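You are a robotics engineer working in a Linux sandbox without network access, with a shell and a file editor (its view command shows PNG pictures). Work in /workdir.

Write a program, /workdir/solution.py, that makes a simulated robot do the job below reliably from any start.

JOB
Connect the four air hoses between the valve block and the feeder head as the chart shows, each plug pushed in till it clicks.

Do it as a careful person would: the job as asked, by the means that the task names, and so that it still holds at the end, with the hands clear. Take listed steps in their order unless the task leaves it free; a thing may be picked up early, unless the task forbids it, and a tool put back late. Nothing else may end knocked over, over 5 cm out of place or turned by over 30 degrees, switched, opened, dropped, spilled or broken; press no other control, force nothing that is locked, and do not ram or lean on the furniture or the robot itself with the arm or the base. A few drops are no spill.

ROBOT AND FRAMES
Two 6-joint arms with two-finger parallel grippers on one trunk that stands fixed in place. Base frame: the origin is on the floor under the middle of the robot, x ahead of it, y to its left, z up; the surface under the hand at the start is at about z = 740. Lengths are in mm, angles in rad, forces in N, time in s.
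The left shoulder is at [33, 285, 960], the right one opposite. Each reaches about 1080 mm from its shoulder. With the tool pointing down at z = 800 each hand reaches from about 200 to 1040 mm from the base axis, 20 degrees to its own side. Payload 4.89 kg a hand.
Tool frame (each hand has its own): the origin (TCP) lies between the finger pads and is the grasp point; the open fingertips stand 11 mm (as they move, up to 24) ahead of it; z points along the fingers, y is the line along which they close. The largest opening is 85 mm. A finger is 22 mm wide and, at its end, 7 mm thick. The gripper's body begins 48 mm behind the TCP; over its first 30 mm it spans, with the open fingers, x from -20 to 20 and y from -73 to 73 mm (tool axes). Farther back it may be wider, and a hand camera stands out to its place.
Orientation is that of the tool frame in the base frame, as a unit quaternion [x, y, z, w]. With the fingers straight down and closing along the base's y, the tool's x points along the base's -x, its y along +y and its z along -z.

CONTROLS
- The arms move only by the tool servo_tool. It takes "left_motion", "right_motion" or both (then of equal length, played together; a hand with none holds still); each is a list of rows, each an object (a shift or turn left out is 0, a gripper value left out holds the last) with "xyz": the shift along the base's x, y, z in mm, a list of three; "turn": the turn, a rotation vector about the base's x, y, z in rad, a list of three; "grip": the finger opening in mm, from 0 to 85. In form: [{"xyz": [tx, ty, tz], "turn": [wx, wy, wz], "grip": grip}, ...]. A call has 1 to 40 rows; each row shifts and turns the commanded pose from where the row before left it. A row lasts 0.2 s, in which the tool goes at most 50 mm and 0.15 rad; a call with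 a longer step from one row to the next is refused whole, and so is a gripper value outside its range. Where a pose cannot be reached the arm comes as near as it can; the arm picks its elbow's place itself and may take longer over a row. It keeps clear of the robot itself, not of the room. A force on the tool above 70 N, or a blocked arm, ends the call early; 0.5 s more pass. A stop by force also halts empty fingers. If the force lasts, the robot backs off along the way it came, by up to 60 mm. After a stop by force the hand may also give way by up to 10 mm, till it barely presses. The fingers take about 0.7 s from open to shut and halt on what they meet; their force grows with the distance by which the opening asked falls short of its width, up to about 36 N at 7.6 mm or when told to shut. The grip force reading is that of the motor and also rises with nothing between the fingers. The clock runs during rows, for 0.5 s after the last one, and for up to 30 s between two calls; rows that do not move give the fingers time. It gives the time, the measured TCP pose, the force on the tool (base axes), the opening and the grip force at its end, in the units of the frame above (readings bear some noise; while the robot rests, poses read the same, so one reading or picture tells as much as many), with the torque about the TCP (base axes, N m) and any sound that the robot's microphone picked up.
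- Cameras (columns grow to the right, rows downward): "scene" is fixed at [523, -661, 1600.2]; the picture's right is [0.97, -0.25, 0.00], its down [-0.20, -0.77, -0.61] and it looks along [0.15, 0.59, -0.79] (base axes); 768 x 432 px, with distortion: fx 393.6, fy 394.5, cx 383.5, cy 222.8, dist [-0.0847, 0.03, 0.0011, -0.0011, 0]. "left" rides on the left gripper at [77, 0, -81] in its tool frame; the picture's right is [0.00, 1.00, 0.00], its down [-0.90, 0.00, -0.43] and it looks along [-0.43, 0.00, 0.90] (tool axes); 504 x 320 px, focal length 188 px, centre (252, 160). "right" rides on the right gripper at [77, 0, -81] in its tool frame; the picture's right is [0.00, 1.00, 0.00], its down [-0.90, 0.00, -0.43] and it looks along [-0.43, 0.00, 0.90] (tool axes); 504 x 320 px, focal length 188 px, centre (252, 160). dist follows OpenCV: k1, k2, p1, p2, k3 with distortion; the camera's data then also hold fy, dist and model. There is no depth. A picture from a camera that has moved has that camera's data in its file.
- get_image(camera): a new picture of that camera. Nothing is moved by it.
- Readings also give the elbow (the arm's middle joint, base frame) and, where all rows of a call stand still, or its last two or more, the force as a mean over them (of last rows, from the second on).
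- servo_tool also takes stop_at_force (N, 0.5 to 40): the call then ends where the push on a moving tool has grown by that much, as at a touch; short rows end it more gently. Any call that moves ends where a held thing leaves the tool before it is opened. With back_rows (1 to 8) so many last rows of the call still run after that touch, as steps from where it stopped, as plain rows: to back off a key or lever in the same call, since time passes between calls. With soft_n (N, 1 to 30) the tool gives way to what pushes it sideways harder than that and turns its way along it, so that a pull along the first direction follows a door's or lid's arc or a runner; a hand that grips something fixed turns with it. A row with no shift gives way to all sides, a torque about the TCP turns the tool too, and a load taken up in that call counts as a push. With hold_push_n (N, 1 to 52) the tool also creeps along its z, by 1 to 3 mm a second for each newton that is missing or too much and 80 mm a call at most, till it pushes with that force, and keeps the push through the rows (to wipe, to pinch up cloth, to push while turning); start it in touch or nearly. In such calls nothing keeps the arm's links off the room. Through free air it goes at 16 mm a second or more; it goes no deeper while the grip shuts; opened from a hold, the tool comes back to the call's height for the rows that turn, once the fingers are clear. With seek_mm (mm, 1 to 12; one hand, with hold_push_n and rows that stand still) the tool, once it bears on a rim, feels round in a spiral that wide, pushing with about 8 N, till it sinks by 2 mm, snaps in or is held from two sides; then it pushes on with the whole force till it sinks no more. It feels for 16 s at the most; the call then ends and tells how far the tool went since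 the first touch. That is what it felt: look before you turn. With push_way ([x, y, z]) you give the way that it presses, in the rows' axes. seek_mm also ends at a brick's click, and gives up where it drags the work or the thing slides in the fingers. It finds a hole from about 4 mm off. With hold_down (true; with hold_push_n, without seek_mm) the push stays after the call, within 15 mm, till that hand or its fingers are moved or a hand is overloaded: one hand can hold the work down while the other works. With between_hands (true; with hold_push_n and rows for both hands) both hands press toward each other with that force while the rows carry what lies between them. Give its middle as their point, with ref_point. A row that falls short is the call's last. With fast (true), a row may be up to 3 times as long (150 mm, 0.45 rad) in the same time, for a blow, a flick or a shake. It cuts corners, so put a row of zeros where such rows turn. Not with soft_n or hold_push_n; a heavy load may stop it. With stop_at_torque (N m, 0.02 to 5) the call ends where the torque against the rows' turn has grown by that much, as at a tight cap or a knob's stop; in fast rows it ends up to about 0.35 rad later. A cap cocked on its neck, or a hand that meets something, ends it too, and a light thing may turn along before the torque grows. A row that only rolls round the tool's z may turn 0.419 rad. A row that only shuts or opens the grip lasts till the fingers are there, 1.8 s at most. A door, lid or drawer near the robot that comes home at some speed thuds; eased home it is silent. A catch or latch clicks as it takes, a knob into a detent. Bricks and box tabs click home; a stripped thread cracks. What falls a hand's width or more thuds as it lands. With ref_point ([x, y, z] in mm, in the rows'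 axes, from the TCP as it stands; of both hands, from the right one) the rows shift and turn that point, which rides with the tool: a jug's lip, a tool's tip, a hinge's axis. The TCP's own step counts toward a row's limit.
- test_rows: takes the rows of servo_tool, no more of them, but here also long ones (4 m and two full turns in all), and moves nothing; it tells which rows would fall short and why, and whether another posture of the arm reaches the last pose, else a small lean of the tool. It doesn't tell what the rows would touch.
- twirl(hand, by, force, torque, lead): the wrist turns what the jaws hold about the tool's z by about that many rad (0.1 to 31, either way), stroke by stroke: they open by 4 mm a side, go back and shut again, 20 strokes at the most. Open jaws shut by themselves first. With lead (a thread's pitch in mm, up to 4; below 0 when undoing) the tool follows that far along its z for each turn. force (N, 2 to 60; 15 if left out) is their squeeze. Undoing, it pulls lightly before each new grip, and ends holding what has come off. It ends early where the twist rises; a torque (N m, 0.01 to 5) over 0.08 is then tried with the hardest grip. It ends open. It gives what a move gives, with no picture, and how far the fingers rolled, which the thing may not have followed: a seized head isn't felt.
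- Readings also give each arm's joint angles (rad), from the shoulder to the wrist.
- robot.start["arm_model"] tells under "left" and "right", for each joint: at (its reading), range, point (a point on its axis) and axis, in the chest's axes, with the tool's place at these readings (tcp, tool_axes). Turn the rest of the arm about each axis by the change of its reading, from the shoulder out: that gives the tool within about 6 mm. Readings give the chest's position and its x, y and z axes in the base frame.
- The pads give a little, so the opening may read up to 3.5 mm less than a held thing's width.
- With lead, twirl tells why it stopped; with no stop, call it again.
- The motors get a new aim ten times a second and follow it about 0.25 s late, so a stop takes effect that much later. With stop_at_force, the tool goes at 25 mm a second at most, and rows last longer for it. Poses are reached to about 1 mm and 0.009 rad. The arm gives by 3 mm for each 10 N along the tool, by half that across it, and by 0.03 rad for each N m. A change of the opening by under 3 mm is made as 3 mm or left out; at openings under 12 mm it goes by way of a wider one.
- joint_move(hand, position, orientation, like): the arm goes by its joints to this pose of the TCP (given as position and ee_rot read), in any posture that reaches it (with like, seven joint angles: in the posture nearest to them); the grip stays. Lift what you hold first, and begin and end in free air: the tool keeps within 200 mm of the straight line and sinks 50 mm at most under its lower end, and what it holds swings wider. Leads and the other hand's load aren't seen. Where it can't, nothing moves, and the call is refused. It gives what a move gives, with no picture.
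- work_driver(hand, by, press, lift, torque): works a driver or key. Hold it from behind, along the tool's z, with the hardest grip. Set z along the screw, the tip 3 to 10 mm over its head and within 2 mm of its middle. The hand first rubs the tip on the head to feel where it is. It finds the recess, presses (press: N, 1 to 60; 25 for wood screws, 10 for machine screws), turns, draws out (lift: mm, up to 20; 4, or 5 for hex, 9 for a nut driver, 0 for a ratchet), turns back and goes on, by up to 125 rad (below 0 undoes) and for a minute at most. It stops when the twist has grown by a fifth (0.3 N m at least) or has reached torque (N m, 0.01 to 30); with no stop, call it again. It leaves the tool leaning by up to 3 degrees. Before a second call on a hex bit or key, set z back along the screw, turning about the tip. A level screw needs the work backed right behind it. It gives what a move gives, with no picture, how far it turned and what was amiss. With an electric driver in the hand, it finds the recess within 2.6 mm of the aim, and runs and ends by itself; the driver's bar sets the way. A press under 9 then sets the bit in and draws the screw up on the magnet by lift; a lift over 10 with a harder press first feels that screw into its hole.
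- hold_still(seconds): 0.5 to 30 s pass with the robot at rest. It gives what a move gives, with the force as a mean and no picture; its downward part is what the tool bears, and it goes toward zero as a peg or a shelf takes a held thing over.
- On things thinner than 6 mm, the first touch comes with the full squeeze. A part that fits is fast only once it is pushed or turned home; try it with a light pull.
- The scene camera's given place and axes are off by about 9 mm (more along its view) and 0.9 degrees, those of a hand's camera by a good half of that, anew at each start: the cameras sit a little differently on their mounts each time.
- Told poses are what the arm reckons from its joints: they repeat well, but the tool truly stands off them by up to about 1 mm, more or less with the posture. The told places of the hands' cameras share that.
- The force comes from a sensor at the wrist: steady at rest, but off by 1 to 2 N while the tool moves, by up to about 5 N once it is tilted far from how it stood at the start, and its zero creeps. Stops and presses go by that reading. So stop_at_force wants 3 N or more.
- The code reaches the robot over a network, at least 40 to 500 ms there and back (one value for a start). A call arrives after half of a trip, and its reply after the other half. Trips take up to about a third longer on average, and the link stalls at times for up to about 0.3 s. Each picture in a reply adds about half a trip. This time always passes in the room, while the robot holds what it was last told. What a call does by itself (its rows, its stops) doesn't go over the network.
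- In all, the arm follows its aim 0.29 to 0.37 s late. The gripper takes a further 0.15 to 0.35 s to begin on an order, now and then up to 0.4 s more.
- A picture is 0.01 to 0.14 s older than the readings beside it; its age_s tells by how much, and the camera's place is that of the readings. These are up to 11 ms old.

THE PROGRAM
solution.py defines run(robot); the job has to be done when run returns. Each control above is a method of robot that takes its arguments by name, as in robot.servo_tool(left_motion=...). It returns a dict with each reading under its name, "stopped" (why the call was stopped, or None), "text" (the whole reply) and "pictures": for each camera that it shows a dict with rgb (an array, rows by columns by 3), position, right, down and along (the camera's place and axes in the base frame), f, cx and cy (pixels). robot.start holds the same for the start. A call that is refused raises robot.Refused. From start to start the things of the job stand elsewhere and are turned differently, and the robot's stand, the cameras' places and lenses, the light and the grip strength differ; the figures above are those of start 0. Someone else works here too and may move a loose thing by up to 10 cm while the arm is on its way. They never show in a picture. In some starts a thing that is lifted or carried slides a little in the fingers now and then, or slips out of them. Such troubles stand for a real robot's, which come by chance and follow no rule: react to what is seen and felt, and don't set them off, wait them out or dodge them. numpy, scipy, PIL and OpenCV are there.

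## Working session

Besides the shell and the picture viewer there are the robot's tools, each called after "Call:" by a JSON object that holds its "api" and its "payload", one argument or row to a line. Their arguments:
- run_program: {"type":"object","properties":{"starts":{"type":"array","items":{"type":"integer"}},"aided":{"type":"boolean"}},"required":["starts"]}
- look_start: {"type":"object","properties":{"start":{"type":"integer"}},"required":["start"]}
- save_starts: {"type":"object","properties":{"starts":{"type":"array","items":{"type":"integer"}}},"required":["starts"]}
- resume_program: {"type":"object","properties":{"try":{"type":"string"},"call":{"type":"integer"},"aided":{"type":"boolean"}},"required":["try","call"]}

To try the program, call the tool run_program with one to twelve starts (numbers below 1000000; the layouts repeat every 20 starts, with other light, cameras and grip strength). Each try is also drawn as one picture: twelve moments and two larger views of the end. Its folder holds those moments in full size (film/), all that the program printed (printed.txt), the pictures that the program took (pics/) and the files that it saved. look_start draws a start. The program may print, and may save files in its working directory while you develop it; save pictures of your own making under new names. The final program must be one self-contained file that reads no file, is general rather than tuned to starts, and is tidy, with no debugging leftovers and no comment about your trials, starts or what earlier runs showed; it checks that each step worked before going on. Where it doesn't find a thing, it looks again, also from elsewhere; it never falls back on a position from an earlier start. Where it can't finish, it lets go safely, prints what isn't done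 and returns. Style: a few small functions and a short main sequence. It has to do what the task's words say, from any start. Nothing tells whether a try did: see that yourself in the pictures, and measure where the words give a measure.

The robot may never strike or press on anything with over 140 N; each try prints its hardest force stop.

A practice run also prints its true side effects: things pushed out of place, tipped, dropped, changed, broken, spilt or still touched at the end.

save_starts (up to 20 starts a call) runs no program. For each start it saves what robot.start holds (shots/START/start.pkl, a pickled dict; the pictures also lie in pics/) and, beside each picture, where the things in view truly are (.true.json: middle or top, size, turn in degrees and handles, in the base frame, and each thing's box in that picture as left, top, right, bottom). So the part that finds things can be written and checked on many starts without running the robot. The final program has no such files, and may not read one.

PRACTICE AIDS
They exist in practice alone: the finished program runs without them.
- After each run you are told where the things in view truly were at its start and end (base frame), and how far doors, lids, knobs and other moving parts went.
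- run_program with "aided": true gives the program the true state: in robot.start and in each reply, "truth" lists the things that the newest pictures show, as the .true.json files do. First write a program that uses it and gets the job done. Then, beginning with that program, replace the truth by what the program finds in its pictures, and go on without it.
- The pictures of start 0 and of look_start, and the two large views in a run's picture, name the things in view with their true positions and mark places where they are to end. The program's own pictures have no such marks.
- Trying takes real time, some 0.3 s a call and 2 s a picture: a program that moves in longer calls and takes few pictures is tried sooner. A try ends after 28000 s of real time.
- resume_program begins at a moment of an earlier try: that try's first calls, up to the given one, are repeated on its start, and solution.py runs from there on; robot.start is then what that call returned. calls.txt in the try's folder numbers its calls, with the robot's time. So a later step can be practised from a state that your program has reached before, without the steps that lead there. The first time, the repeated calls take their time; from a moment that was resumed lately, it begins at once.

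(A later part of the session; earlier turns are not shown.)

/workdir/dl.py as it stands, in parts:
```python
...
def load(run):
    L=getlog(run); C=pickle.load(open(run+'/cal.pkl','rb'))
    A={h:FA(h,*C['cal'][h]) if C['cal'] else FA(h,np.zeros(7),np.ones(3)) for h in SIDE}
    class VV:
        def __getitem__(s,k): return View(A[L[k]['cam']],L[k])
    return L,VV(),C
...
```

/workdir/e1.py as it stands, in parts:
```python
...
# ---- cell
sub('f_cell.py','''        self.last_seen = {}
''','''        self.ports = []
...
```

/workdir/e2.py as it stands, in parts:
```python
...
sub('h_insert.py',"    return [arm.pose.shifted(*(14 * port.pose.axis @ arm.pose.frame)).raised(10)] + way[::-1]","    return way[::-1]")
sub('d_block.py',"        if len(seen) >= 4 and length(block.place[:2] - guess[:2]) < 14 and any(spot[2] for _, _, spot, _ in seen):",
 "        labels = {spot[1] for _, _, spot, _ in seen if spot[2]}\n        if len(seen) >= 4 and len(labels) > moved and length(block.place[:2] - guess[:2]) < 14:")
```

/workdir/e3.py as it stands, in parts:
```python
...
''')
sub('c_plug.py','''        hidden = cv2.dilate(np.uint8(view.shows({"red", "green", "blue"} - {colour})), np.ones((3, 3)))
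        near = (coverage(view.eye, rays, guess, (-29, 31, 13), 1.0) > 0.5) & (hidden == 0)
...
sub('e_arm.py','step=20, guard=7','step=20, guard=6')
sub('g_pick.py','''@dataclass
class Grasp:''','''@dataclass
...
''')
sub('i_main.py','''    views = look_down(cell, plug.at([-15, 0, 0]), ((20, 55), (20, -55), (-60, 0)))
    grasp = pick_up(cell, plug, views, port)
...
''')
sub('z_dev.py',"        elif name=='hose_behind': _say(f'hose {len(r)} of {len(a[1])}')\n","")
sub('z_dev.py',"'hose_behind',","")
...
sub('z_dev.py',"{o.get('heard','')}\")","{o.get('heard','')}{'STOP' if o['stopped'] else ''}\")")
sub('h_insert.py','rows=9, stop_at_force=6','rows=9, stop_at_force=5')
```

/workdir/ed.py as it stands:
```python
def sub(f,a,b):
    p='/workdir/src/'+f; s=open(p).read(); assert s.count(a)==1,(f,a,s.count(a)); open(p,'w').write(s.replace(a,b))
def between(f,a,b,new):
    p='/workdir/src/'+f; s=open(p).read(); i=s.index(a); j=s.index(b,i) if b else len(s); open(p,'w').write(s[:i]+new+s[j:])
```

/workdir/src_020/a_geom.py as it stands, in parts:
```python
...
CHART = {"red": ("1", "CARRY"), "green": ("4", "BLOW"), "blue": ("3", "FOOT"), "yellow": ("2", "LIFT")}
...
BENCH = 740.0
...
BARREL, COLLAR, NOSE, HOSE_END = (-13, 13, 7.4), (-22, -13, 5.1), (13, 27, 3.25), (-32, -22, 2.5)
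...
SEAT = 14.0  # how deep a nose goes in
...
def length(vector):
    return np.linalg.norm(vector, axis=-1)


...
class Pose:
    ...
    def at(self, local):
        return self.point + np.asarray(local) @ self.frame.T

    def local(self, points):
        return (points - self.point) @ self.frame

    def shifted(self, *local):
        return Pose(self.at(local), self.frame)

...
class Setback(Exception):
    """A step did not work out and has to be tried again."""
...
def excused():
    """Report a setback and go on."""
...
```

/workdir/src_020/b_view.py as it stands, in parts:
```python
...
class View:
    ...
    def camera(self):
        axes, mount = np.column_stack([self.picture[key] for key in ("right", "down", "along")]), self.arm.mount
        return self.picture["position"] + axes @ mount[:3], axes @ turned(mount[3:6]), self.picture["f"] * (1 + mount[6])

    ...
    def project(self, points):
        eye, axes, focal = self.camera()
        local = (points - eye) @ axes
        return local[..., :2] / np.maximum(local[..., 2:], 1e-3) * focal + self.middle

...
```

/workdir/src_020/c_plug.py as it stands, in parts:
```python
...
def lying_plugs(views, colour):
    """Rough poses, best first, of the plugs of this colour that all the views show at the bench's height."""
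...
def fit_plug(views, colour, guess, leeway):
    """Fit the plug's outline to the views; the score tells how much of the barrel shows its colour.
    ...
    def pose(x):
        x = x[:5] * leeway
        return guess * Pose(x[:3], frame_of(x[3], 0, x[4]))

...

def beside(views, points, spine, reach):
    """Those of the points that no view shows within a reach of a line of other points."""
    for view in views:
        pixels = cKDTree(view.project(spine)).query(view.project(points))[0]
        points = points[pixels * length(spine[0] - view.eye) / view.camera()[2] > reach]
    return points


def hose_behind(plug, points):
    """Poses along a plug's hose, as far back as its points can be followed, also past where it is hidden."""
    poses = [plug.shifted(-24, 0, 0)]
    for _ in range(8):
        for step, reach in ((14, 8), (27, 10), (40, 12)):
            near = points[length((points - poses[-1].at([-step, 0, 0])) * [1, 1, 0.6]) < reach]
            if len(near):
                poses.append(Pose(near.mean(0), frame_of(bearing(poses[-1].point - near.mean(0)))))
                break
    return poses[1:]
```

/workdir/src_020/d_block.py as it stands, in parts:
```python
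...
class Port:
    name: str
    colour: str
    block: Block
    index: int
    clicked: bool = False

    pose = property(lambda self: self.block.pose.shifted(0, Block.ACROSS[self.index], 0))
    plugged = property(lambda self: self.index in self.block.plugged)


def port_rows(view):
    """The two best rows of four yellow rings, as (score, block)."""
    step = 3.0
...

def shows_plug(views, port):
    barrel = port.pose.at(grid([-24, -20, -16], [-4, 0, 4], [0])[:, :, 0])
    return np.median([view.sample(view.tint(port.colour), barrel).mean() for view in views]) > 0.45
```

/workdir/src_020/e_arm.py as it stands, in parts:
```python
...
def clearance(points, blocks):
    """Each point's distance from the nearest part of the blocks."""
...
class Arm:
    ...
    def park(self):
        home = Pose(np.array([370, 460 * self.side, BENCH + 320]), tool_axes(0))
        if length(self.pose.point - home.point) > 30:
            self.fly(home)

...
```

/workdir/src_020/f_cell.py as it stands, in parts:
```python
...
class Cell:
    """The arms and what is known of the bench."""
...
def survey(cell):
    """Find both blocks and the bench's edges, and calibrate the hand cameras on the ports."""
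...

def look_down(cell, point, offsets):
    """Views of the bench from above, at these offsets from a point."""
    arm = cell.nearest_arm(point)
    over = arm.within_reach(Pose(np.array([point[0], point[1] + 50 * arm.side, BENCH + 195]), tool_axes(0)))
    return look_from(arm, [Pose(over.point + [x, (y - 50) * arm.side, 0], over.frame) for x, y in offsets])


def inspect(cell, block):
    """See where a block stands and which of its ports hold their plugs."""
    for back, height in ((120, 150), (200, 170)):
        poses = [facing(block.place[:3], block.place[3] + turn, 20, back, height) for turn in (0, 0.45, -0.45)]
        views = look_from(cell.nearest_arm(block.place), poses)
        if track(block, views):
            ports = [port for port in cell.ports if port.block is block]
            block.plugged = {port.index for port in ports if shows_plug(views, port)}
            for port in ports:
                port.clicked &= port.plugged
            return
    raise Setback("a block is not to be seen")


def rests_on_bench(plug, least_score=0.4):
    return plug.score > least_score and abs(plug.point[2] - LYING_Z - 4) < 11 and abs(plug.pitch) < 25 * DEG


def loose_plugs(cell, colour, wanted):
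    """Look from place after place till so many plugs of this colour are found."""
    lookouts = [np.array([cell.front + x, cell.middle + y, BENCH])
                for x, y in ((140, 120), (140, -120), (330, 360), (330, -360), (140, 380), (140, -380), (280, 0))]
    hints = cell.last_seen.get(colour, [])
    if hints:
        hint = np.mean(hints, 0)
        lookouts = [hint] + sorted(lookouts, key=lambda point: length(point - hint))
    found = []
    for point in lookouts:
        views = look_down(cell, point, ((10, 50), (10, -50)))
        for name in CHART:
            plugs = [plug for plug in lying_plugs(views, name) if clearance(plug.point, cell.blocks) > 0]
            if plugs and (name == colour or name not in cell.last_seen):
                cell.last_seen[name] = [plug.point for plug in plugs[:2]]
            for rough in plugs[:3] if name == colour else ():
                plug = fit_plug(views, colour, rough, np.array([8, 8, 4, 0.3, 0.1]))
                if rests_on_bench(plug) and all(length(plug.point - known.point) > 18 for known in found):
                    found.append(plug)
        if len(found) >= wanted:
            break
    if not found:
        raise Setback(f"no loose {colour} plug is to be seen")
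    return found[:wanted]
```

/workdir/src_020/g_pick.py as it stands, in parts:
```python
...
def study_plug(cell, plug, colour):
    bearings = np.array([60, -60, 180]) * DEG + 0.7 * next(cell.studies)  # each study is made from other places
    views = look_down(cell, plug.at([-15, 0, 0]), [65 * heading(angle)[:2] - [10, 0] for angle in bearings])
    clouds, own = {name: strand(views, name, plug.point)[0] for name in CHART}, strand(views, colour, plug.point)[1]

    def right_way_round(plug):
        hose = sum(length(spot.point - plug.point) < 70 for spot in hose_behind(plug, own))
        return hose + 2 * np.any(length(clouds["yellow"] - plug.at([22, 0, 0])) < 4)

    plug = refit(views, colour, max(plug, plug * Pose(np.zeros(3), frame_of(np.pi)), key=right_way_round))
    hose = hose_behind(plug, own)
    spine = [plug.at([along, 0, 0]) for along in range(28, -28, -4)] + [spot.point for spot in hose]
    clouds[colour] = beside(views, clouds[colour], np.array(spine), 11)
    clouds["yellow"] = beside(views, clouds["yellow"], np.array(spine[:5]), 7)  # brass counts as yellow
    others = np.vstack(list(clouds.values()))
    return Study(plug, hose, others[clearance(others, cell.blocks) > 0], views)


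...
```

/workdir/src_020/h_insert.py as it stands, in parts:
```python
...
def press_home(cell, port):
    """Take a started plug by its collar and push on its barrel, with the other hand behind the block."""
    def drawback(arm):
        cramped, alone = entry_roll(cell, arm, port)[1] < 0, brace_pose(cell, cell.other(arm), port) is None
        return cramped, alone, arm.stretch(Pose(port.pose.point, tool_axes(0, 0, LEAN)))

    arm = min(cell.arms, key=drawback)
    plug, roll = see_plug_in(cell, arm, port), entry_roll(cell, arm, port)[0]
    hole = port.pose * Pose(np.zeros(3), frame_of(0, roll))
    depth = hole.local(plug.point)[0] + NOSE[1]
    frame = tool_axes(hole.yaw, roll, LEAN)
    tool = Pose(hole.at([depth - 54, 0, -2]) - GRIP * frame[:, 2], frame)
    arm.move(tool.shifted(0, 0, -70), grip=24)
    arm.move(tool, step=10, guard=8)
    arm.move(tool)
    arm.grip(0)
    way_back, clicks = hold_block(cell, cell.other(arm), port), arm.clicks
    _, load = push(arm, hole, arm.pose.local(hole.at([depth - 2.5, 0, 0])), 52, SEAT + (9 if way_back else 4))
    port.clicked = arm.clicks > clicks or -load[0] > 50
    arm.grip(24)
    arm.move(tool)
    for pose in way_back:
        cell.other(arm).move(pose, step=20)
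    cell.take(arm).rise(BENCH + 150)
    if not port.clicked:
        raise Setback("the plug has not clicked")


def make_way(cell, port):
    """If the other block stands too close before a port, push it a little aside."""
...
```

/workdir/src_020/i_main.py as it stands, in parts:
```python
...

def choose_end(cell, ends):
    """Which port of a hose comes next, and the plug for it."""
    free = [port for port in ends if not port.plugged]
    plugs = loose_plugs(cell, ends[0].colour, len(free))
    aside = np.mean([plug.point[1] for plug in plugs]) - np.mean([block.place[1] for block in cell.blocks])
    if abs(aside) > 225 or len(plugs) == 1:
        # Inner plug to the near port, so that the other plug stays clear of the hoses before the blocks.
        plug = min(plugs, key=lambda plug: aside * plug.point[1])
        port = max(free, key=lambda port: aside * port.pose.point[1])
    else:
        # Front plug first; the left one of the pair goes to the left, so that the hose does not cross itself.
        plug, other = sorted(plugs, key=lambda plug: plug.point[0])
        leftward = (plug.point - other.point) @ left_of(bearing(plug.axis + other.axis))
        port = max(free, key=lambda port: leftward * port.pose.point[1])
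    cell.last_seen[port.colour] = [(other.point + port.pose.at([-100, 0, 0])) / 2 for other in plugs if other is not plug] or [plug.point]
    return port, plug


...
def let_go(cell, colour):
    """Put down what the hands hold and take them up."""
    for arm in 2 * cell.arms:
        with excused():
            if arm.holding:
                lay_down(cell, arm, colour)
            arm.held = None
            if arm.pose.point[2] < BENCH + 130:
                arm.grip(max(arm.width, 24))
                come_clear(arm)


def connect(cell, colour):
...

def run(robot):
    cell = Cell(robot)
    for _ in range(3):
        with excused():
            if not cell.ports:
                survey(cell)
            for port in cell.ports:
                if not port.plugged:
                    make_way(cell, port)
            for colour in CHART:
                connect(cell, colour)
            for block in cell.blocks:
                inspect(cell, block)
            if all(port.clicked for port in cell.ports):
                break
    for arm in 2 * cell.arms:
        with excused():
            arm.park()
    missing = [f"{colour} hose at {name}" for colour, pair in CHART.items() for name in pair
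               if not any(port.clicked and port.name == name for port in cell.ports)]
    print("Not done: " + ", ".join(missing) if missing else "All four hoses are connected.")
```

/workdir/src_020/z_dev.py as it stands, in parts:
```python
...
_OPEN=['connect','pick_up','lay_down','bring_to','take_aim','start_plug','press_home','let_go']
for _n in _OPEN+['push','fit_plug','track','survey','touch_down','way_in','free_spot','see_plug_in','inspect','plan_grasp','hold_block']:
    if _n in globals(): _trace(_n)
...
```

View /workdir/v/m.png

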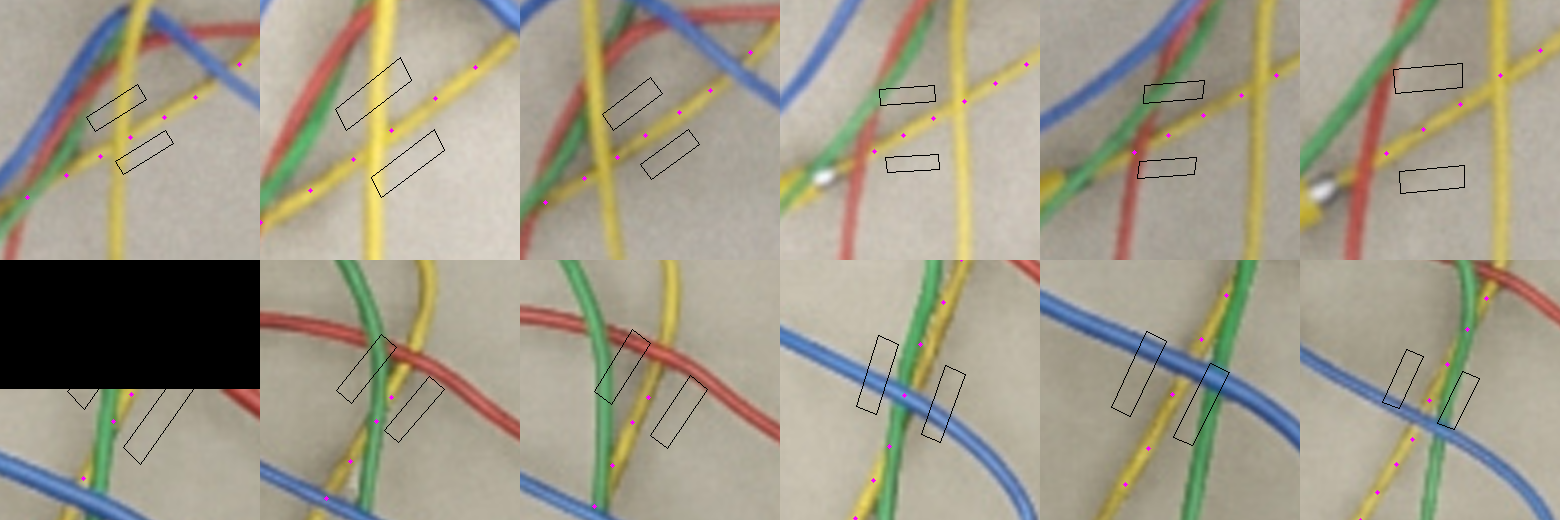

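```bash
cd /workdir && python3 - <<'E'
from ed import *
between('c_plug.py','def beside(','def hose_behind(','''def beside(views, points, spine, reach, tolerated=0):
    """Those of the points that no more than so many views show within a reach of a line of other points."""
    gaps = [cKDTree(view.project(spine)).query(view.project(points))[0] * length(spine[0] - view.eye) / view.camera()[2]
            for view in views]
    return points[np.sum(np.array(gaps) < reach, 0) <= tolerated]


''')
sub('g_pick.py','''    spine = [plug.at([along, 0, 0]) for along in range(28, -28, -4)] + [spot.point for spot in hose]
    clouds[colour] = beside(views, clouds[colour], np.array(spine), 11)
    clouds["yellow"] = beside(views, clouds["yellow"], np.array(spine[:5]), 7)  # brass counts as yellow
''','''    spine = np.array([plug.at([along, 0, 0]) for along in range(28, -28, -4)] + [spot.point for spot in hose])
    clouds[colour] = beside(views, beside(views, clouds[colour], spine[:14], 11), spine, 10, tolerated=2)
    clouds["yellow"] = beside(views, clouds["yellow"], spine[:5], 7)  # brass counts as yellow
''')
# seating check
sub('d_block.py','''def shows_plug(views, port):''','''def seated(views, port):
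    plug = fit_plug(views, port.colour, port.pose.shifted(SEAT - 2 - NOSE[1], 0, 0), np.array([5, 1, 1, 0.04, 0.04]))
    return port.depth_of(plug) > SEAT - 5.5


def shows_plug(views, port):''')
sub('d_block.py','''    plugged = property(lambda self: self.index in self.block.plugged)
''','''    plugged = property(lambda self: self.index in self.block.plugged)

    def depth_of(self, plug):
        return self.pose.local(plug.point)[0] + NOSE[1]
''')
sub('f_cell.py','port.clicked &= port.plugged','port.clicked = port.clicked and port.plugged and seated(views, port)')
sub('h_insert.py','depth = hole.local(plug.point)[0] + NOSE[1]','depth = port.depth_of(plug)')
sub('h_insert.py','port.clicked = arm.clicks > clicks or -load[0] > 50','port.clicked = arm.clicks > clicks or -load[0] > 50 or depth > SEAT - 2')
# order
between('f_cell.py','def loose_plugs(',None,'''def rough_plugs(cell, views, colour):
    return [plug for plug in lying_plugs(views, colour) if clearance(plug.point, cell.blocks) > 0]


def confirmed(views, colour, plugs):
    fitted = [fit_plug(views, colour, plug, np.array([8, 8, 4, 0.3, 0.1])) for plug in plugs[:3]]
    return [plug for plug in fitted if rests_on_bench(plug)]


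def loose_plugs(cell, colour, wanted):
    """Look from place after place till so many plugs of this colour are found."""
    lookouts = [np.array([cell.front + x, cell.middle + y, BENCH])
                for x, y in ((140, 120), (140, -120), (330, 360), (330, -360), (140, 380), (140, -380), (280, 0))]
    hints = cell.last_seen.get(colour, [])
    if hints:
        hint = np.mean(hints, 0)
        lookouts = [hint] + sorted(lookouts, key=lambda point: length(point - hint))
    found = []
    for point in lookouts:
        views = look_down(cell, point)
        for name in CHART:
            plugs = rough_plugs(cell, views, name) if name == colour or name not in cell.last_seen else []
            if plugs:
                cell.last_seen[name] = [plug.point for plug in plugs[:2]]
            for plug in confirmed(views, colour, plugs) if name == colour else ():
                if all(length(plug.point - known.point) > 18 for known in found):
                    found.append(plug)
        if len(found) >= wanted:
            break
    if not found:
        raise Setback(f"no loose {colour} plug is to be seen")
    return found[:wanted]


''')
sub('f_cell.py','def look_down(cell, point, offsets):','def look_down(cell, point, offsets=((10, 50), (10, -50))):')
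sub('i_main.py','''def choose_end(cell, ends):''','''def choose_hose(cell, colours):
    """A hose that lies before the blocks comes first, as the connected ones will arch over that place."""
    centre = np.mean([block.pose.at([-120, 0, 0]) for block in cell.blocks], 0)
    views = look_down(cell, centre - [50, 0, 0])
    for colour in colours:
        near = [plug for plug in rough_plugs(cell, views, colour) if length(plug.point - centre) < 250]
        if confirmed(views, colour, near):
            cell.last_seen[colour] = [plug.point for plug in near[:2]]
            return colour
    return colours[0]


def choose_end(cell, ends):''')
between('i_main.py','def run(robot):','    for arm in 2 * cell.arms:\n        with excused():\n            arm.park()','''def connect_all(cell):
    """Go once through the hoses that are not yet connected, then look at every port."""
    for port in cell.ports:
        if not port.plugged:
            with excused():
                make_way(cell, port)
    colours = list(dict.fromkeys(port.colour for port in cell.ports if not port.clicked))
    while colours:
        colour = choose_hose(cell, colours) if colours[1:] else colours[0]
        colours.remove(colour)
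        connect(cell, colour)
    for block in cell.blocks:
        inspect(cell, block)


def run(robot):
    cell = Cell(robot)
    for _ in range(4):
        with excused():
            if not cell.ports:
                survey(cell)
            connect_all(cell)
            if all(port.clicked for port in cell.ports):
                break
''')
sub('z_dev.py',"'way_in',","'way_in','seated','choose_hose',")
E
(python3 t19.py 017 all > /tmp/a.txt 2>&1 &  python3 t19.py 020 all > /tmp/b.txt 2>&1; wait); cat /tmp/a.txt /tmp/b.txt | sed 's/ T>T//g'
```

```text
017_start200  f>f-56
017_start201  f>f-3 f>f-2 f>f-40 f>f3 f>f-2 f>f3
017_start202 
017_start205  f>f-68
017_start206  f>f-2
017_start208  f>f-80 f>f-35 f>f-40 f>f-2 f>f-2
017_start209  f>f-40 f>f-40 f>f-67 f>f-76 f>f-79 f>f-52
017_start210  f>f-75 f>f-81 f>f-67 f>f-69
017_start214 
017_start217  f>f-96 f>f-3 f>f-81 f>f-91 f>f-79
017_start218  f>f-86 f>f1
017_start219  f>f-3
020_start301  f>f-3
020_start303  f>f-3
020_start304  f>f-54 f>f-115 f>f-110 f>f-3 f>f-3 f>f-136
020_start307  f>f-55
020_start308  f>f-83 f>f-2 f>f-2
020_start309  f>f-41 f>f-2 f>f-40
020_start310  f>f-41 T>f-2 T>f-2
020_start311 
020_start312 
020_start313 
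020_start315 
020_start316  f>f-58 f>f-39
```

```bash
cd /workdir && ls && cat build.sh && wc -l src/* && diff -r src src_020 | head -300
```

```text
ba1.py
build.sh
caps.py
caps2.py
common.py
devlib.py
dl.py
e1.py
e2.py
e3.py
ed.py
ends.py
exp1.py
exp2.py
exp3.py
exp4.py
exp5.py
exp6.py
exp7.py
exp8.py
gs.py
ih.py
lay.py
lg.py
m1.py
m2.py
m3.py
m4.py
mkres.py
mont.py
ov.sh
p_base.py
p_dev.py
pics
pr.py
rooms.py
runs
sh2.py
shots
sn.py
solution.py
src
src_013
src_016
src_017b
src_020
start0
t1.py
t10.py
t11.py
t12.py
t13.py
t14.py
t15.py
t16.py
t17.py
t18.py
t19.py
t2.py
t20.py
t21.py
t22.py
t23.py
t24.py
t25.py
t3.py
t4.py
t5.py
t6.py
t7.py
t8.py
t9.py
tr.py
v
#!/bin/sh
cd /workdir
if [ "$1" = final ]; then cat src/[a-y]_*.py > solution.py; else cat src/[a-z]_*.py > solution.py; fi
python3 -c "import solution" && wc -l solution.py
  126 src/a_geom.py
   55 src/b_view.py
  119 src/c_plug.py
  150 src/d_block.py
  146 src/e_arm.py
  155 src/f_cell.py
  206 src/g_pick.py
  173 src/h_insert.py
  104 src/i_main.py
   73 src/z_dev.py
 1307 total
diff -r src/c_plug.py src_020/c_plug.py
101,105c101,106
< def beside(views, points, spine, reach, tolerated=0):
<     """Those of the points that no more than so many views show within a reach of a line of other points."""
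<     gaps = [cKDTree(view.project(spine)).query(view.project(points))[0] * length(spine[0] - view.eye) / view.camera()[2]
<             for view in views]
<     return points[np.sum(np.array(gaps) < reach, 0) <= tolerated]
---
> def beside(views, points, spine, reach):
>     """Those of the points that no view shows within a reach of a line of other points."""
>     for view in views:
>         pixels = cKDTree(view.project(spine)).query(view.project(points))[0]
>         points = points[pixels * length(spine[0] - view.eye) / view.camera()[2] > reach]
>     return points
diff -r src/d_block.py src_020/d_block.py
34,36d33
<     def depth_of(self, plug):
<         return self.pose.local(plug.point)[0] + NOSE[1]
< 
139,143d135
< 
< 
< def seated(views, port):
<     plug = fit_plug(views, port.colour, port.pose.shifted(SEAT - 2 - NOSE[1], 0, 0), np.array([5, 1, 1, 0.04, 0.04]))
<     return port.depth_of(plug) > SEAT - 5.5
diff -r src/f_cell.py src_020/f_cell.py
97c97
< def look_down(cell, point, offsets=((10, 50), (10, -50))):
---
> def look_down(cell, point, offsets):
113c113
<                 port.clicked = port.clicked and port.plugged and seated(views, port)
---
>                 port.clicked &= port.plugged
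122,130d121
< def rough_plugs(cell, views, colour):
<     return [plug for plug in lying_plugs(views, colour) if clearance(plug.point, cell.blocks) > 0]
< 
< 
< def confirmed(views, colour, plugs):
<     fitted = [fit_plug(views, colour, plug, np.array([8, 8, 4, 0.3, 0.1])) for plug in plugs[:3]]
<     return [plug for plug in fitted if rests_on_bench(plug)]
< 
< 
141c132
<         views = look_down(cell, point)
---
>         views = look_down(cell, point, ((10, 50), (10, -50)))
143,144c134,135
<             plugs = rough_plugs(cell, views, name) if name == colour or name not in cell.last_seen else []
<             if plugs:
---
>             plugs = [plug for plug in lying_plugs(views, name) if clearance(plug.point, cell.blocks) > 0]
>             if plugs and (name == colour or name not in cell.last_seen):
146,147c137,139
<             for plug in confirmed(views, colour, plugs) if name == colour else ():
<                 if all(length(plug.point - known.point) > 18 for known in found):
---
>             for rough in plugs[:3] if name == colour else ():
>                 plug = fit_plug(views, colour, rough, np.array([8, 8, 4, 0.3, 0.1]))
>                 if rests_on_bench(plug) and all(length(plug.point - known.point) > 18 for known in found):
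diff -r src/g_pick.py src_020/g_pick.py
38,40c38,40
<     spine = np.array([plug.at([along, 0, 0]) for along in range(28, -28, -4)] + [spot.point for spot in hose])
<     clouds[colour] = beside(views, beside(views, clouds[colour], spine[:14], 11), spine, 10, tolerated=2)
<     clouds["yellow"] = beside(views, clouds["yellow"], spine[:5], 7)  # brass counts as yellow
---
>     spine = [plug.at([along, 0, 0]) for along in range(28, -28, -4)] + [spot.point for spot in hose]
>     clouds[colour] = beside(views, clouds[colour], np.array(spine), 11)
>     clouds["yellow"] = beside(views, clouds["yellow"], np.array(spine[:5]), 7)  # brass counts as yellow
diff -r src/h_insert.py src_020/h_insert.py
134c134
<     depth = port.depth_of(plug)
---
>     depth = hole.local(plug.point)[0] + NOSE[1]
143c143
<     port.clicked = arm.clicks > clicks or -load[0] > 50 or depth > SEAT - 2
---
>     port.clicked = arm.clicks > clicks or -load[0] > 50
diff -r src/i_main.py src_020/i_main.py
3,14d2
< def choose_hose(cell, colours):
<     """A hose that lies before the blocks comes first, as the connected ones will arch over that place."""
<     centre = np.mean([block.pose.at([-120, 0, 0]) for block in cell.blocks], 0)
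<     views = look_down(cell, centre - [50, 0, 0])
<     for colour in colours:
<         near = [plug for plug in rough_plugs(cell, views, colour) if length(plug.point - centre) < 250]
<         if confirmed(views, colour, near):
<             cell.last_seen[colour] = [plug.point for plug in near[:2]]
<             return colour
<     return colours[0]
< 
< 
73,87d60
< def connect_all(cell):
<     """Go once through the hoses that are not yet connected, then look at every port."""
<     for port in cell.ports:
<         if not port.plugged:
<             with excused():
<                 make_way(cell, port)
<     colours = list(dict.fromkeys(port.colour for port in cell.ports if not port.clicked))
<     while colours:
<         colour = choose_hose(cell, colours) if colours[1:] else colours[0]
<         colours.remove(colour)
<         connect(cell, colour)
<     for block in cell.blocks:
<         inspect(cell, block)
< 
< 
90c63
<     for _ in range(4):
---
>     for _ in range(3):
94c67,73
<             connect_all(cell)
---
>             for port in cell.ports:
>                 if not port.plugged:
>                     make_way(cell, port)
>             for colour in CHART:
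>                 connect(cell, colour)
>             for block in cell.blocks:
>                 inspect(cell, block)
diff -r src/z_dev.py src_020/z_dev.py
64c64
< for _n in _OPEN+['push','fit_plug','track','survey','touch_down','way_in','seated','choose_hose','free_spot','see_plug_in','inspect','plan_grasp','hold_block']:
---
> for _n in _OPEN+['push','fit_plug','track','survey','touch_down','way_in','free_spot','see_plug_in','inspect','plan_grasp','hold_block']:
```

```bash
cd /workdir && cat src/a_geom.py src/b_view.py src/c_plug.py src/d_block.py
```

```text
"""Connect the four air hoses between the valve block and the feeder head.

Lengths are in mm, angles in rad, forces in N, all in the robot's base frame.
"""
from collections import Counter
from contextlib import contextmanager
from dataclasses import dataclass
from itertools import count, product

import cv2
import numpy as np
from scipy.optimize import least_squares
from scipy.spatial import cKDTree
from scipy.spatial.transform import Rotation
from scipy.special import expit

# The chart, and each block's ports from left to right.
CHART = {"red": ("1", "CARRY"), "green": ("4", "BLOW"), "blue": ("3", "FOOT"), "yellow": ("2", "LIFT")}
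PORT_NAMES = (("1", "2", "3", "4"), ("LIFT", "CARRY", "BLOW", "FOOT"))

BENCH = 740.0
PORT_Z, PORT_PITCH, RING_IN, RING_OUT = BENCH + 47.6, 46.0, 4.7, 10.4
# A plug's parts: (from, to, radius) along its axis, from the middle of the barrel.
BARREL, COLLAR, NOSE, HOSE_END = (-13, 13, 7.4), (-22, -13, 5.1), (13, 27, 3.25), (-32, -22, 2.5)
LYING_Z = BENCH + BARREL[2]
PAINT = {"red": (180, 62, 58), "green": (70, 155, 90), "blue": (60, 100, 170),
         "yellow": (200, 178, 55), "brass": (165, 130, 62), "bench": (186, 180, 164)}

# The fingertips stand FINGER ahead of the TCP; a barrel is held GRIP ahead of it, with this lean.
FINGER, GRIP, LEAN = 23.3, 19.6, np.radians(15)
SEAT = 14.0  # how deep a nose goes in
PECKS = ((0, 2), (0, -2), (2, 0), (-2, 0), (0, 4), (0, -4), (2.5, 3), (-2.5, 3), (2.5, -3), (-2.5, -3))

SIDE = {"left": 1.0, "right": -1.0}
UP = np.array([0.0, 0.0, 1.0])
DEG = np.pi / 180


# ---------------------------------------------------------------- geometry

def heading(yaw, pitch=0.0):
    return np.array([np.cos(yaw) * np.cos(pitch), np.sin(yaw) * np.cos(pitch), np.sin(pitch)])


def left_of(yaw):
    return heading(yaw + np.pi / 2)


def bearing(vector):
    return np.arctan2(vector[1], vector[0])


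def wrap(angle):
    return (angle + np.pi) % (2 * np.pi) - np.pi


def length(vector):
    return np.linalg.norm(vector, axis=-1)


def distance_on_plan(points, others):
    """Each point's distance from the nearest of the others, seen from above."""
    return cKDTree(np.reshape(others, (-1, 3))[:, :2]).query(points[..., :2])[0]


def turned(rotation_vector):
    return Rotation.from_rotvec(rotation_vector).as_matrix()


def frame_of(yaw, roll=0.0, pitch=0.0):
    """Columns: ahead, left and up. Roll tips the up axis to the right, pitch lifts the front."""
    return Rotation.from_euler("ZXY", [yaw, roll, -pitch]).as_matrix()


def tool_axes(yaw, roll=0.0, lean=0.0):
    """Fingers down and closing across the yaw; lean takes the wrist back, roll to the right."""
    return frame_of(yaw, roll, lean) * [-1, 1, -1]


def grid(*spans):
    """All combinations of the spans' values, with the coordinates in the last dimension."""
    return np.stack(np.meshgrid(*spans, indexing="ij"), -1)


@dataclass
class Pose:
    point: np.ndarray
    frame: np.ndarray
    score: float = 0.0

    axis = property(lambda self: self.frame[:, 0])
    yaw = property(lambda self: bearing(self.axis))
    pitch = property(lambda self: np.arcsin(self.axis[2]))

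    def at(self, local):
        return self.point + np.asarray(local) @ self.frame.T

    def local(self, points):
        return (points - self.point) @ self.frame

    def shifted(self, *local):
        return Pose(self.at(local), self.frame)

    def raised(self, height):
        return Pose(self.point + height * UP, self.frame)

    def inverse(self):
        return Pose(-self.point @ self.frame, self.frame.T)

    def __mul__(self, other):
        return Pose(self.at(other.point), self.frame @ other.frame)


class Setback(Exception):
    """A step did not work out and has to be tried again."""


@contextmanager
def excused():
    """Report a setback and go on."""
    try:
        yield
    except Setback as setback:
        print(setback)


# ---------------------------------------------------------------- pictures

class View:
    """A hand camera's picture, read with what its arm has learnt of the camera's mount and colour cast."""

    def __init__(self, arm, picture):
        self.arm, self.picture = arm, picture
        self.middle = np.array([picture["cx"], picture["cy"]]) - 0.5
        self.rgb = (picture["rgb"] / arm.cast).astype(np.float32)
        self.grey = self.rgb.mean(2)
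        self.yellowness = np.clip(np.minimum(self.rgb[..., 0], 1.25 * self.rgb[..., 1]) - self.rgb[..., 2], 0, None)

    def camera(self):
        axes, mount = np.column_stack([self.picture[key] for key in ("right", "down", "along")]), self.arm.mount
        return self.picture["position"] + axes @ mount[:3], axes @ turned(mount[3:6]), self.picture["f"] * (1 + mount[6])

    eye = property(lambda self: self.camera()[0])

    def project(self, points):
        eye, axes, focal = self.camera()
        local = (points - eye) @ axes
        return local[..., :2] / np.maximum(local[..., 2:], 1e-3) * focal + self.middle

    def rays(self):
        _, axes, focal = self.camera()
        pixels = grid(*map(np.arange, self.grey.shape))[..., ::-1]
        rays = np.insert((pixels - self.middle) / focal, 2, 1.0, axis=-1) @ axes.T
        return rays / length(rays)[..., None]

    def sample(self, image, points):
        """The image's values at a two-dimensional array of points."""
        pixels = np.clip(self.project(points), -1e4, 1e4).astype(np.float32)
        return cv2.remap(image, pixels[..., 0], pixels[..., 1], cv2.INTER_LINEAR)

    def likeness(self, colour, base):
        """For each pixel, how far its colour has gone from a base colour to this one, whatever its shade."""
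        def chroma(rgb):
            return (rgb @ np.array([1, -0.5 + 0.866j, -0.5 - 0.866j])) / (np.max(rgb, -1) + 20)

        ratio = (chroma(self.rgb) - chroma(np.array(base))) / (chroma(np.array(PAINT[colour])) - chroma(np.array(base)))
        return np.float32(ratio.real - 1.3 * abs(ratio.imag))

    def tint(self, colour):
        """For each pixel, from 0 to 1, how clearly it has this colour."""
        floor = 0.42 if colour == "blue" else 0.22
        return np.clip((self.likeness(colour, (0, 0, 0)) - floor) / (0.8 - floor), 0, 1)

    def shows(self, colour):
        """The pixels that have this colour, even if only a thin hose on the bench gives it to them."""
        return np.float32(self.likeness(colour, PAINT["bench"]) > (0.47 if colour == "blue" else 0.25))

    def shows_other(self, colour):
        return sum(self.shows(name) for name in CHART if name != colour)


# ---------------------------------------------------------------- seeing plugs

def plug_likeness(view, tint, brass, centres, yaw):
    """How well a barrel with a nose before it and a hose behind it fits at each of the centres."""
    axis = heading(yaw)
    across = np.cross(centres - view.eye, axis)
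    across /= length(across)[:, None]

    def probe(image, along, sideways):
        s, t = grid(along, sideways).reshape(-1, 2).T
        return view.sample(image, centres[:, None] + s[:, None] * axis + t[:, None] * across[:, None])

    barrel = probe(tint, (-9, -3, 3, 9), (-4.5, 0, 4.5)).mean(1)
    around = (probe(tint, (-9, 0, 9), (-12, 12)).mean(1) + probe(tint, (-24, 24), (-7, 7)).mean(1)) / 2
    hose = probe(tint, (-32, -38), (-3, 0, 3)).reshape(-1, 2, 3).max(2).mean(1)
    ends = hose + probe(brass, (20, 24), (0,)).mean(1) - probe(tint, (37, 43), (0,)).mean(1)
    return barrel * (0.6 + 0.2 * ends) - 0.7 * around


def lying_plugs(views, colour):
    """Rough poses, best first, of the plugs of this colour that all the views show at the bench's height."""
    maps = [(view, view.tint(colour), view.tint("brass")) for view in views]
    spots = grid(np.arange(-350, 350, 2.0), np.arange(-400, 400, 2.0), [0])[:, :, 0] + [*views[0].eye[:2], LYING_Z]
    solid = np.min([cv2.blur(view.sample(tint, spots), (5, 5)) for view, tint, _ in maps], 0)
    centres = spots[solid > 0.55][:20000]
    if not len(centres):
        return []
    yaws = np.arange(-180, 180, 10) * DEG
    scores = np.array([np.mean([plug_likeness(*m, centres, yaw) for m in maps], 0) for yaw in yaws])
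    best, plugs = scores.max(0), []
    while best.max() > 0.42:
        k = best.argmax()
        plugs.append(Pose(centres[k], frame_of(yaws[scores[:, k].argmax()]), best[k]))
        best[(length(centres - centres[k]) < 20) | (length(centres - plugs[-1].at([20, 0, 0])) < 12)] = 0
    return plugs


def coverage(eye, rays, plug, part, blur, swell=0.0):
    """How much of each ray's pixel a cylindrical part of the plug covers."""
    start, end, radius = part
    offset = eye - plug.point
    cos = rays @ plug.axis
    sin = np.sqrt(1 - cos ** 2) + 1e-6
    side = rays @ np.cross(plug.axis, offset) / sin
    along = (offset @ plug.axis - cos * (rays @ offset)) / sin ** 2
    chord = np.sqrt(np.maximum(radius ** 2 - side ** 2, 0))
    beyond = (abs(along - (start + end) / 2) - (end - start) / 2) * sin - chord * abs(cos)
    return expit((radius - abs(side)) / blur + swell) * expit(swell - beyond / blur)


def fit_plug(views, colour, guess, leeway):
    """Fit the plug's outline to the views; the score tells how much of the barrel shows its colour.

    The leeway says how far the guess may be off along, across and up, and in yaw and pitch.
    """
    yellow = float(colour == "yellow")
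    looks = {HOSE_END: (1, 0.7 * yellow), COLLAR: (0, 0), BARREL: (1, 0.7 * yellow), NOSE: (0.6 * yellow, 0.8)}
    samples = []
    for view in views:
        rays = view.rays()
        hidden = cv2.dilate(view.shows_other(colour), np.ones((5, 5))) > 0
        near = (coverage(view.eye, rays, guess, (-29, 31, 13), 1.0) > 0.5) & ~hidden
        near |= coverage(view.eye, rays, guess, (14, 31, 7), 1.0) > 0.5
        seen = np.column_stack([view.tint(name)[near] for name in (colour, "brass")])
        samples.append((view.eye, rays[near], seen, 0.4 * length(guess.point - view.eye) / view.camera()[2]))

    def pose(x):
        x = x[:5] * leeway
        return guess * Pose(x[:3], frame_of(x[3], 0, x[4]))

    def draw(x, eye, rays, blur, paint):
        drawn = 0
        for part in sorted(looks, reverse=bool(guess.local(eye)[0] < 0)):
            cover = coverage(eye, rays, pose(x), part, blur, -x[5] if part == COLLAR else x[5])
            drawn = drawn + cover[:, None] * (np.array(paint(part)) - drawn)
        return drawn

    def misfit(x):
        return np.concatenate([(draw(x, eye, rays, blur, looks.get) - seen).ravel()
                               for eye, rays, seen, blur in samples] + [0.6 * x])

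    def score(eye, rays, seen, blur):
        barrel, doubt = draw(fitted, eye, rays, blur, lambda part: [part == BARREL])[:, 0], 12 / blur ** 2
        return (barrel @ seen[:, 0] + 0.55 * doubt) / (barrel.sum() + doubt)

    fitted = least_squares(misfit, np.zeros(6), loss="soft_l1", f_scale=0.5, max_nfev=30).x
    plug = pose(fitted)
    plug.score = min(score(*sample) for sample in samples)
    return plug


def strand(views, colour, around):
    """The points near a place that all views show in this colour, and the same with those that one view has hidden."""
    span = np.arange(-130, 130, 2.5)
    points = grid(span, span, np.arange(2.5, 60, 2.5)).reshape(len(span), -1, 3) + [*around[:2], BENCH]
    shown = np.array([view.sample(view.shows(colour), points) > 0.3 for view in views])
    hidden = np.array([view.sample(view.shows_other(colour), points) > 0.3 for view in views])
    return points[shown.all(0)], points[(shown | hidden).all(0) & (shown.sum(0) > 1)]


def beside(views, points, spine, reach, tolerated=0):
    """Those of the points that no more than so many views show within a reach of a line of other points."""
    gaps = [cKDTree(view.project(spine)).query(view.project(points))[0] * length(spine[0] - view.eye) / view.camera()[2]
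            for view in views]
    return points[np.sum(np.array(gaps) < reach, 0) <= tolerated]


def hose_behind(plug, points):
    """Poses along a plug's hose, as far back as its points can be followed, also past where it is hidden."""
    poses = [plug.shifted(-24, 0, 0)]
    for _ in range(8):
        for step, reach in ((14, 8), (27, 10), (40, 12)):
            near = points[length((points - poses[-1].at([-step, 0, 0])) * [1, 1, 0.6]) < reach]
            if len(near):
                poses.append(Pose(near.mean(0), frame_of(bearing(poses[-1].point - near.mean(0)))))
                break
    return poses[1:]


# ---------------------------------------------------------------- seeing blocks

class Block:
    """A valve block or feeder head. Its pose lies amid its ports, with the axis pointing into them."""
    ACROSS = PORT_PITCH * np.array([1.5, 0.5, -0.5, -1.5])
    STEP = 0.5
    FACE = grid([0], np.arange(-100, 100, STEP), np.arange(-14, 34, STEP))[0]

    def __init__(self, place):
        self.place = np.array(place, float)  # x, y, z, yaw
        self.face = None
        self.plugged = set()

    pose = property(lambda self: Pose(self.place[:3], frame_of(self.place[3])))

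    def boxes(self):
        """Body, fittings on top and plugs, each as (pose, lower corner, upper corner)."""
        corners = [((0, -100, -60), (80, 100, 37)), ((28, -88, 0), (68, 88, 83))]
        corners += [((-48, self.ACROSS[k] - 8, -8), (0, self.ACROSS[k] + 8, 8)) for k in self.plugged]
        return [(self.pose, np.array(low), np.array(high)) for low, high in corners]


@dataclass
class Port:
    name: str
    colour: str
    block: Block
    index: int
    clicked: bool = False

    pose = property(lambda self: self.block.pose.shifted(0, Block.ACROSS[self.index], 0))
    plugged = property(lambda self: self.index in self.block.plugged)

    def depth_of(self, plug):
        return self.pose.local(plug.point)[0] + NOSE[1]


def port_rows(view):
    """The two best rows of four yellow rings, as (score, block)."""
    step = 3.0
    spots = grid(np.arange(480, 980, step), np.arange(-450, 520, step), [PORT_Z])[:, :, 0]
    tint = view.yellowness / (view.rgb.max(2) + 20)
    circle = [heading(np.pi / 2, k * np.pi / 4) for k in range(8)]
    on = np.sort([view.sample(tint, spots + 7.3 * c) for c in circle], 0)[:6].mean(0)
    off = np.sort([view.sample(tint, spots + 15.0 * c) for c in circle], 0)[2:7].mean(0)
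    ring = np.clip(on - off, -0.1, 0.3)
    yaws = np.arange(-60, 61, 2) * DEG
    scores = np.array([np.mean([cv2.warpAffine(ring, np.float32([[1, 0, v], [0, 1, u]]), ring.shape[::-1])
                                for u, v, _ in np.outer(Block.ACROSS / step, left_of(yaw))], 0) for yaw in yaws])
    rows = []
    for _ in range(2):
        k, i, j = np.unravel_index(scores.argmax(), scores.shape)
        rows.append((scores[k, i, j], Block([*spots[i, j], yaws[k]])))
        scores[:, length(spots - spots[i, j]) < 170] = -1
    return rows


def match_mark(view, image, template, mark, reach):
    """Find a template of a block's face near the pose where it belongs. Gives the match and its pixel."""
    margin = int(reach / Block.STEP)
    spans = [(np.arange(size + 2 * margin) - (size - 1) / 2 - margin) * Block.STEP for size in template.shape]
    patch = view.sample(image, mark.at(grid([0], *spans)[0]))
    match = cv2.matchTemplate(*(cv2.GaussianBlur(part, (0, 0), 1.4) for part in (patch, template)), cv2.TM_CCOEFF_NORMED)
    i, j = np.array(np.unravel_index(match[1:-1, 1:-1].argmax(), np.array(match.shape) - 2)) + 1
    peaks = [k - margin + np.clip(0.5 * (a - c) / min(a - 2 * b + c, -1e-9), -1, 1)
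             for k, (a, b, c) in ((i, match[i - 1:i + 2, j]), (j, match[i, j - 1:j + 2]))]
    return match[i, j], view.project(mark.at(np.array([0, *peaks]) * Block.STEP))


def sightings(views, block, reach):
    """The block's free rings and labels that show clearly, as (view, block, spot on the face, pixel)."""
    radius = length(grid(*2 * [np.arange(-26, 27) * Block.STEP]))
    ring = cv2.GaussianBlur(np.float32((radius > RING_IN) & (radius < RING_OUT)), (0, 0), 1.8)
    found = []
    for view, (k, across) in product(views, enumerate(Block.ACROSS)):
        marks = [] if k in block.plugged else [(np.array([0, across, 0]), view.yellowness, ring)]
        if block.face is not None:
            column = int((across + 100) / Block.STEP)
            marks.append((np.array([0, across, 22]), view.grey, block.face[column - 38:column + 39, 51:94]))
        for spot, image, template in marks:
            mark = block.pose.shifted(*spot)
            towards = mark.local(view.eye)
            if length(towards) < 420 and -towards[0] > 0.35 * length(towards):
                match, pixel = match_mark(view, image, template, mark, reach)
                if match > (0.85 if reach < 5 else 0.75):
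                    found.append((view, block, spot, pixel))
    return found


def settle(block, views):
    """A row of rings also fits one port further on. Give the block the place at which most rings show."""
    rows = [Block([*block.pose.at([0, step * PORT_PITCH, 0]), block.pose.yaw]) for step in (0, 1, -1)]
    return max(rows, key=lambda row: len(sightings(views, row, 16)))


def adjust(blocks, views, reaches, arms=()):
    """Bring the blocks' places, and the given arms' camera mounts, into line with the marks seen."""
    unknowns = [block.place for block in blocks] + [arm.mount for arm in arms]
    expected = np.concatenate([[*block.place[:2], PORT_Z, block.place[3]] for block in blocks] + [np.zeros(7 * len(arms))])
    leeway = np.array([15, 15, 0.5, 0.05] * len(blocks) + [4, 4, 4, 0.008, 0.008, 0.008, 0.004] * len(arms))

    def misfit(x):
        for unknown, values in zip(unknowns, np.split(x, np.cumsum([len(u) for u in unknowns]))):
            unknown[:] = values
        errors = [(view.project(block.pose.at(spot)) - pixel) / 0.4 for view, block, spot, pixel in seen]
        return np.concatenate(errors + [(x - expected) / leeway])

    for reach in reaches:
        seen = [sighting for block in blocks for sighting in sightings(views, block, reach)]
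        misfit(least_squares(misfit, np.concatenate(unknowns), loss="soft_l1", x_scale=leeway).x)
    return seen


def search_face(view, block):
    """Put the block where, in a wide range round its last place, its face matches best."""
    image, face = cv2.GaussianBlur(view.grey, (0, 0), 1.0), cv2.blur(block.face, (5, 5))[::5, ::5]
    strip = grid([0], np.arange(-230, 230, 2.5), np.arange(-14, 34, 2.5))[0]
    hits = []
    for turn, depth in product(np.arange(-30, 31, 3) * DEG, np.arange(-126, 127, 3)):
        pose = block.pose * Pose(np.array([depth, 0, 0]), frame_of(turn))
        match = cv2.matchTemplate(view.sample(image, pose.at(strip)), face, cv2.TM_CCOEFF_NORMED)[:, 0]
        hits.append((match.max(), *pose.at([0, 2.5 * match.argmax() - 130, 0]), pose.yaw))
    block.place[:] = max(hits)[1:]


def track(block, views):
    """Update the block's place from its marks, also if it has been moved. Tells whether they confirm it."""
    before = block.place.copy()
    for moved in (False, True):
        if moved:
            search_face(views[0], block)
        guess = block.place.copy()
        seen = adjust([block], views, (10, 3))
        labels = {spot[1] for _, _, spot, _ in seen if spot[2]}
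        if len(seen) >= 4 and len(labels) > moved and length(block.place[:2] - guess[:2]) < 14:
            return True
        block.place[:] = before
    return False


def seated(views, port):
    plug = fit_plug(views, port.colour, port.pose.shifted(SEAT - 2 - NOSE[1], 0, 0), np.array([5, 1, 1, 0.04, 0.04]))
    return port.depth_of(plug) > SEAT - 5.5


def shows_plug(views, port):
    barrel = port.pose.at(grid([-24, -20, -16], [-4, 0, 4], [0])[:, :, 0])
    return np.median([view.sample(view.tint(port.colour), barrel).mean() for view in views]) > 0.45
```

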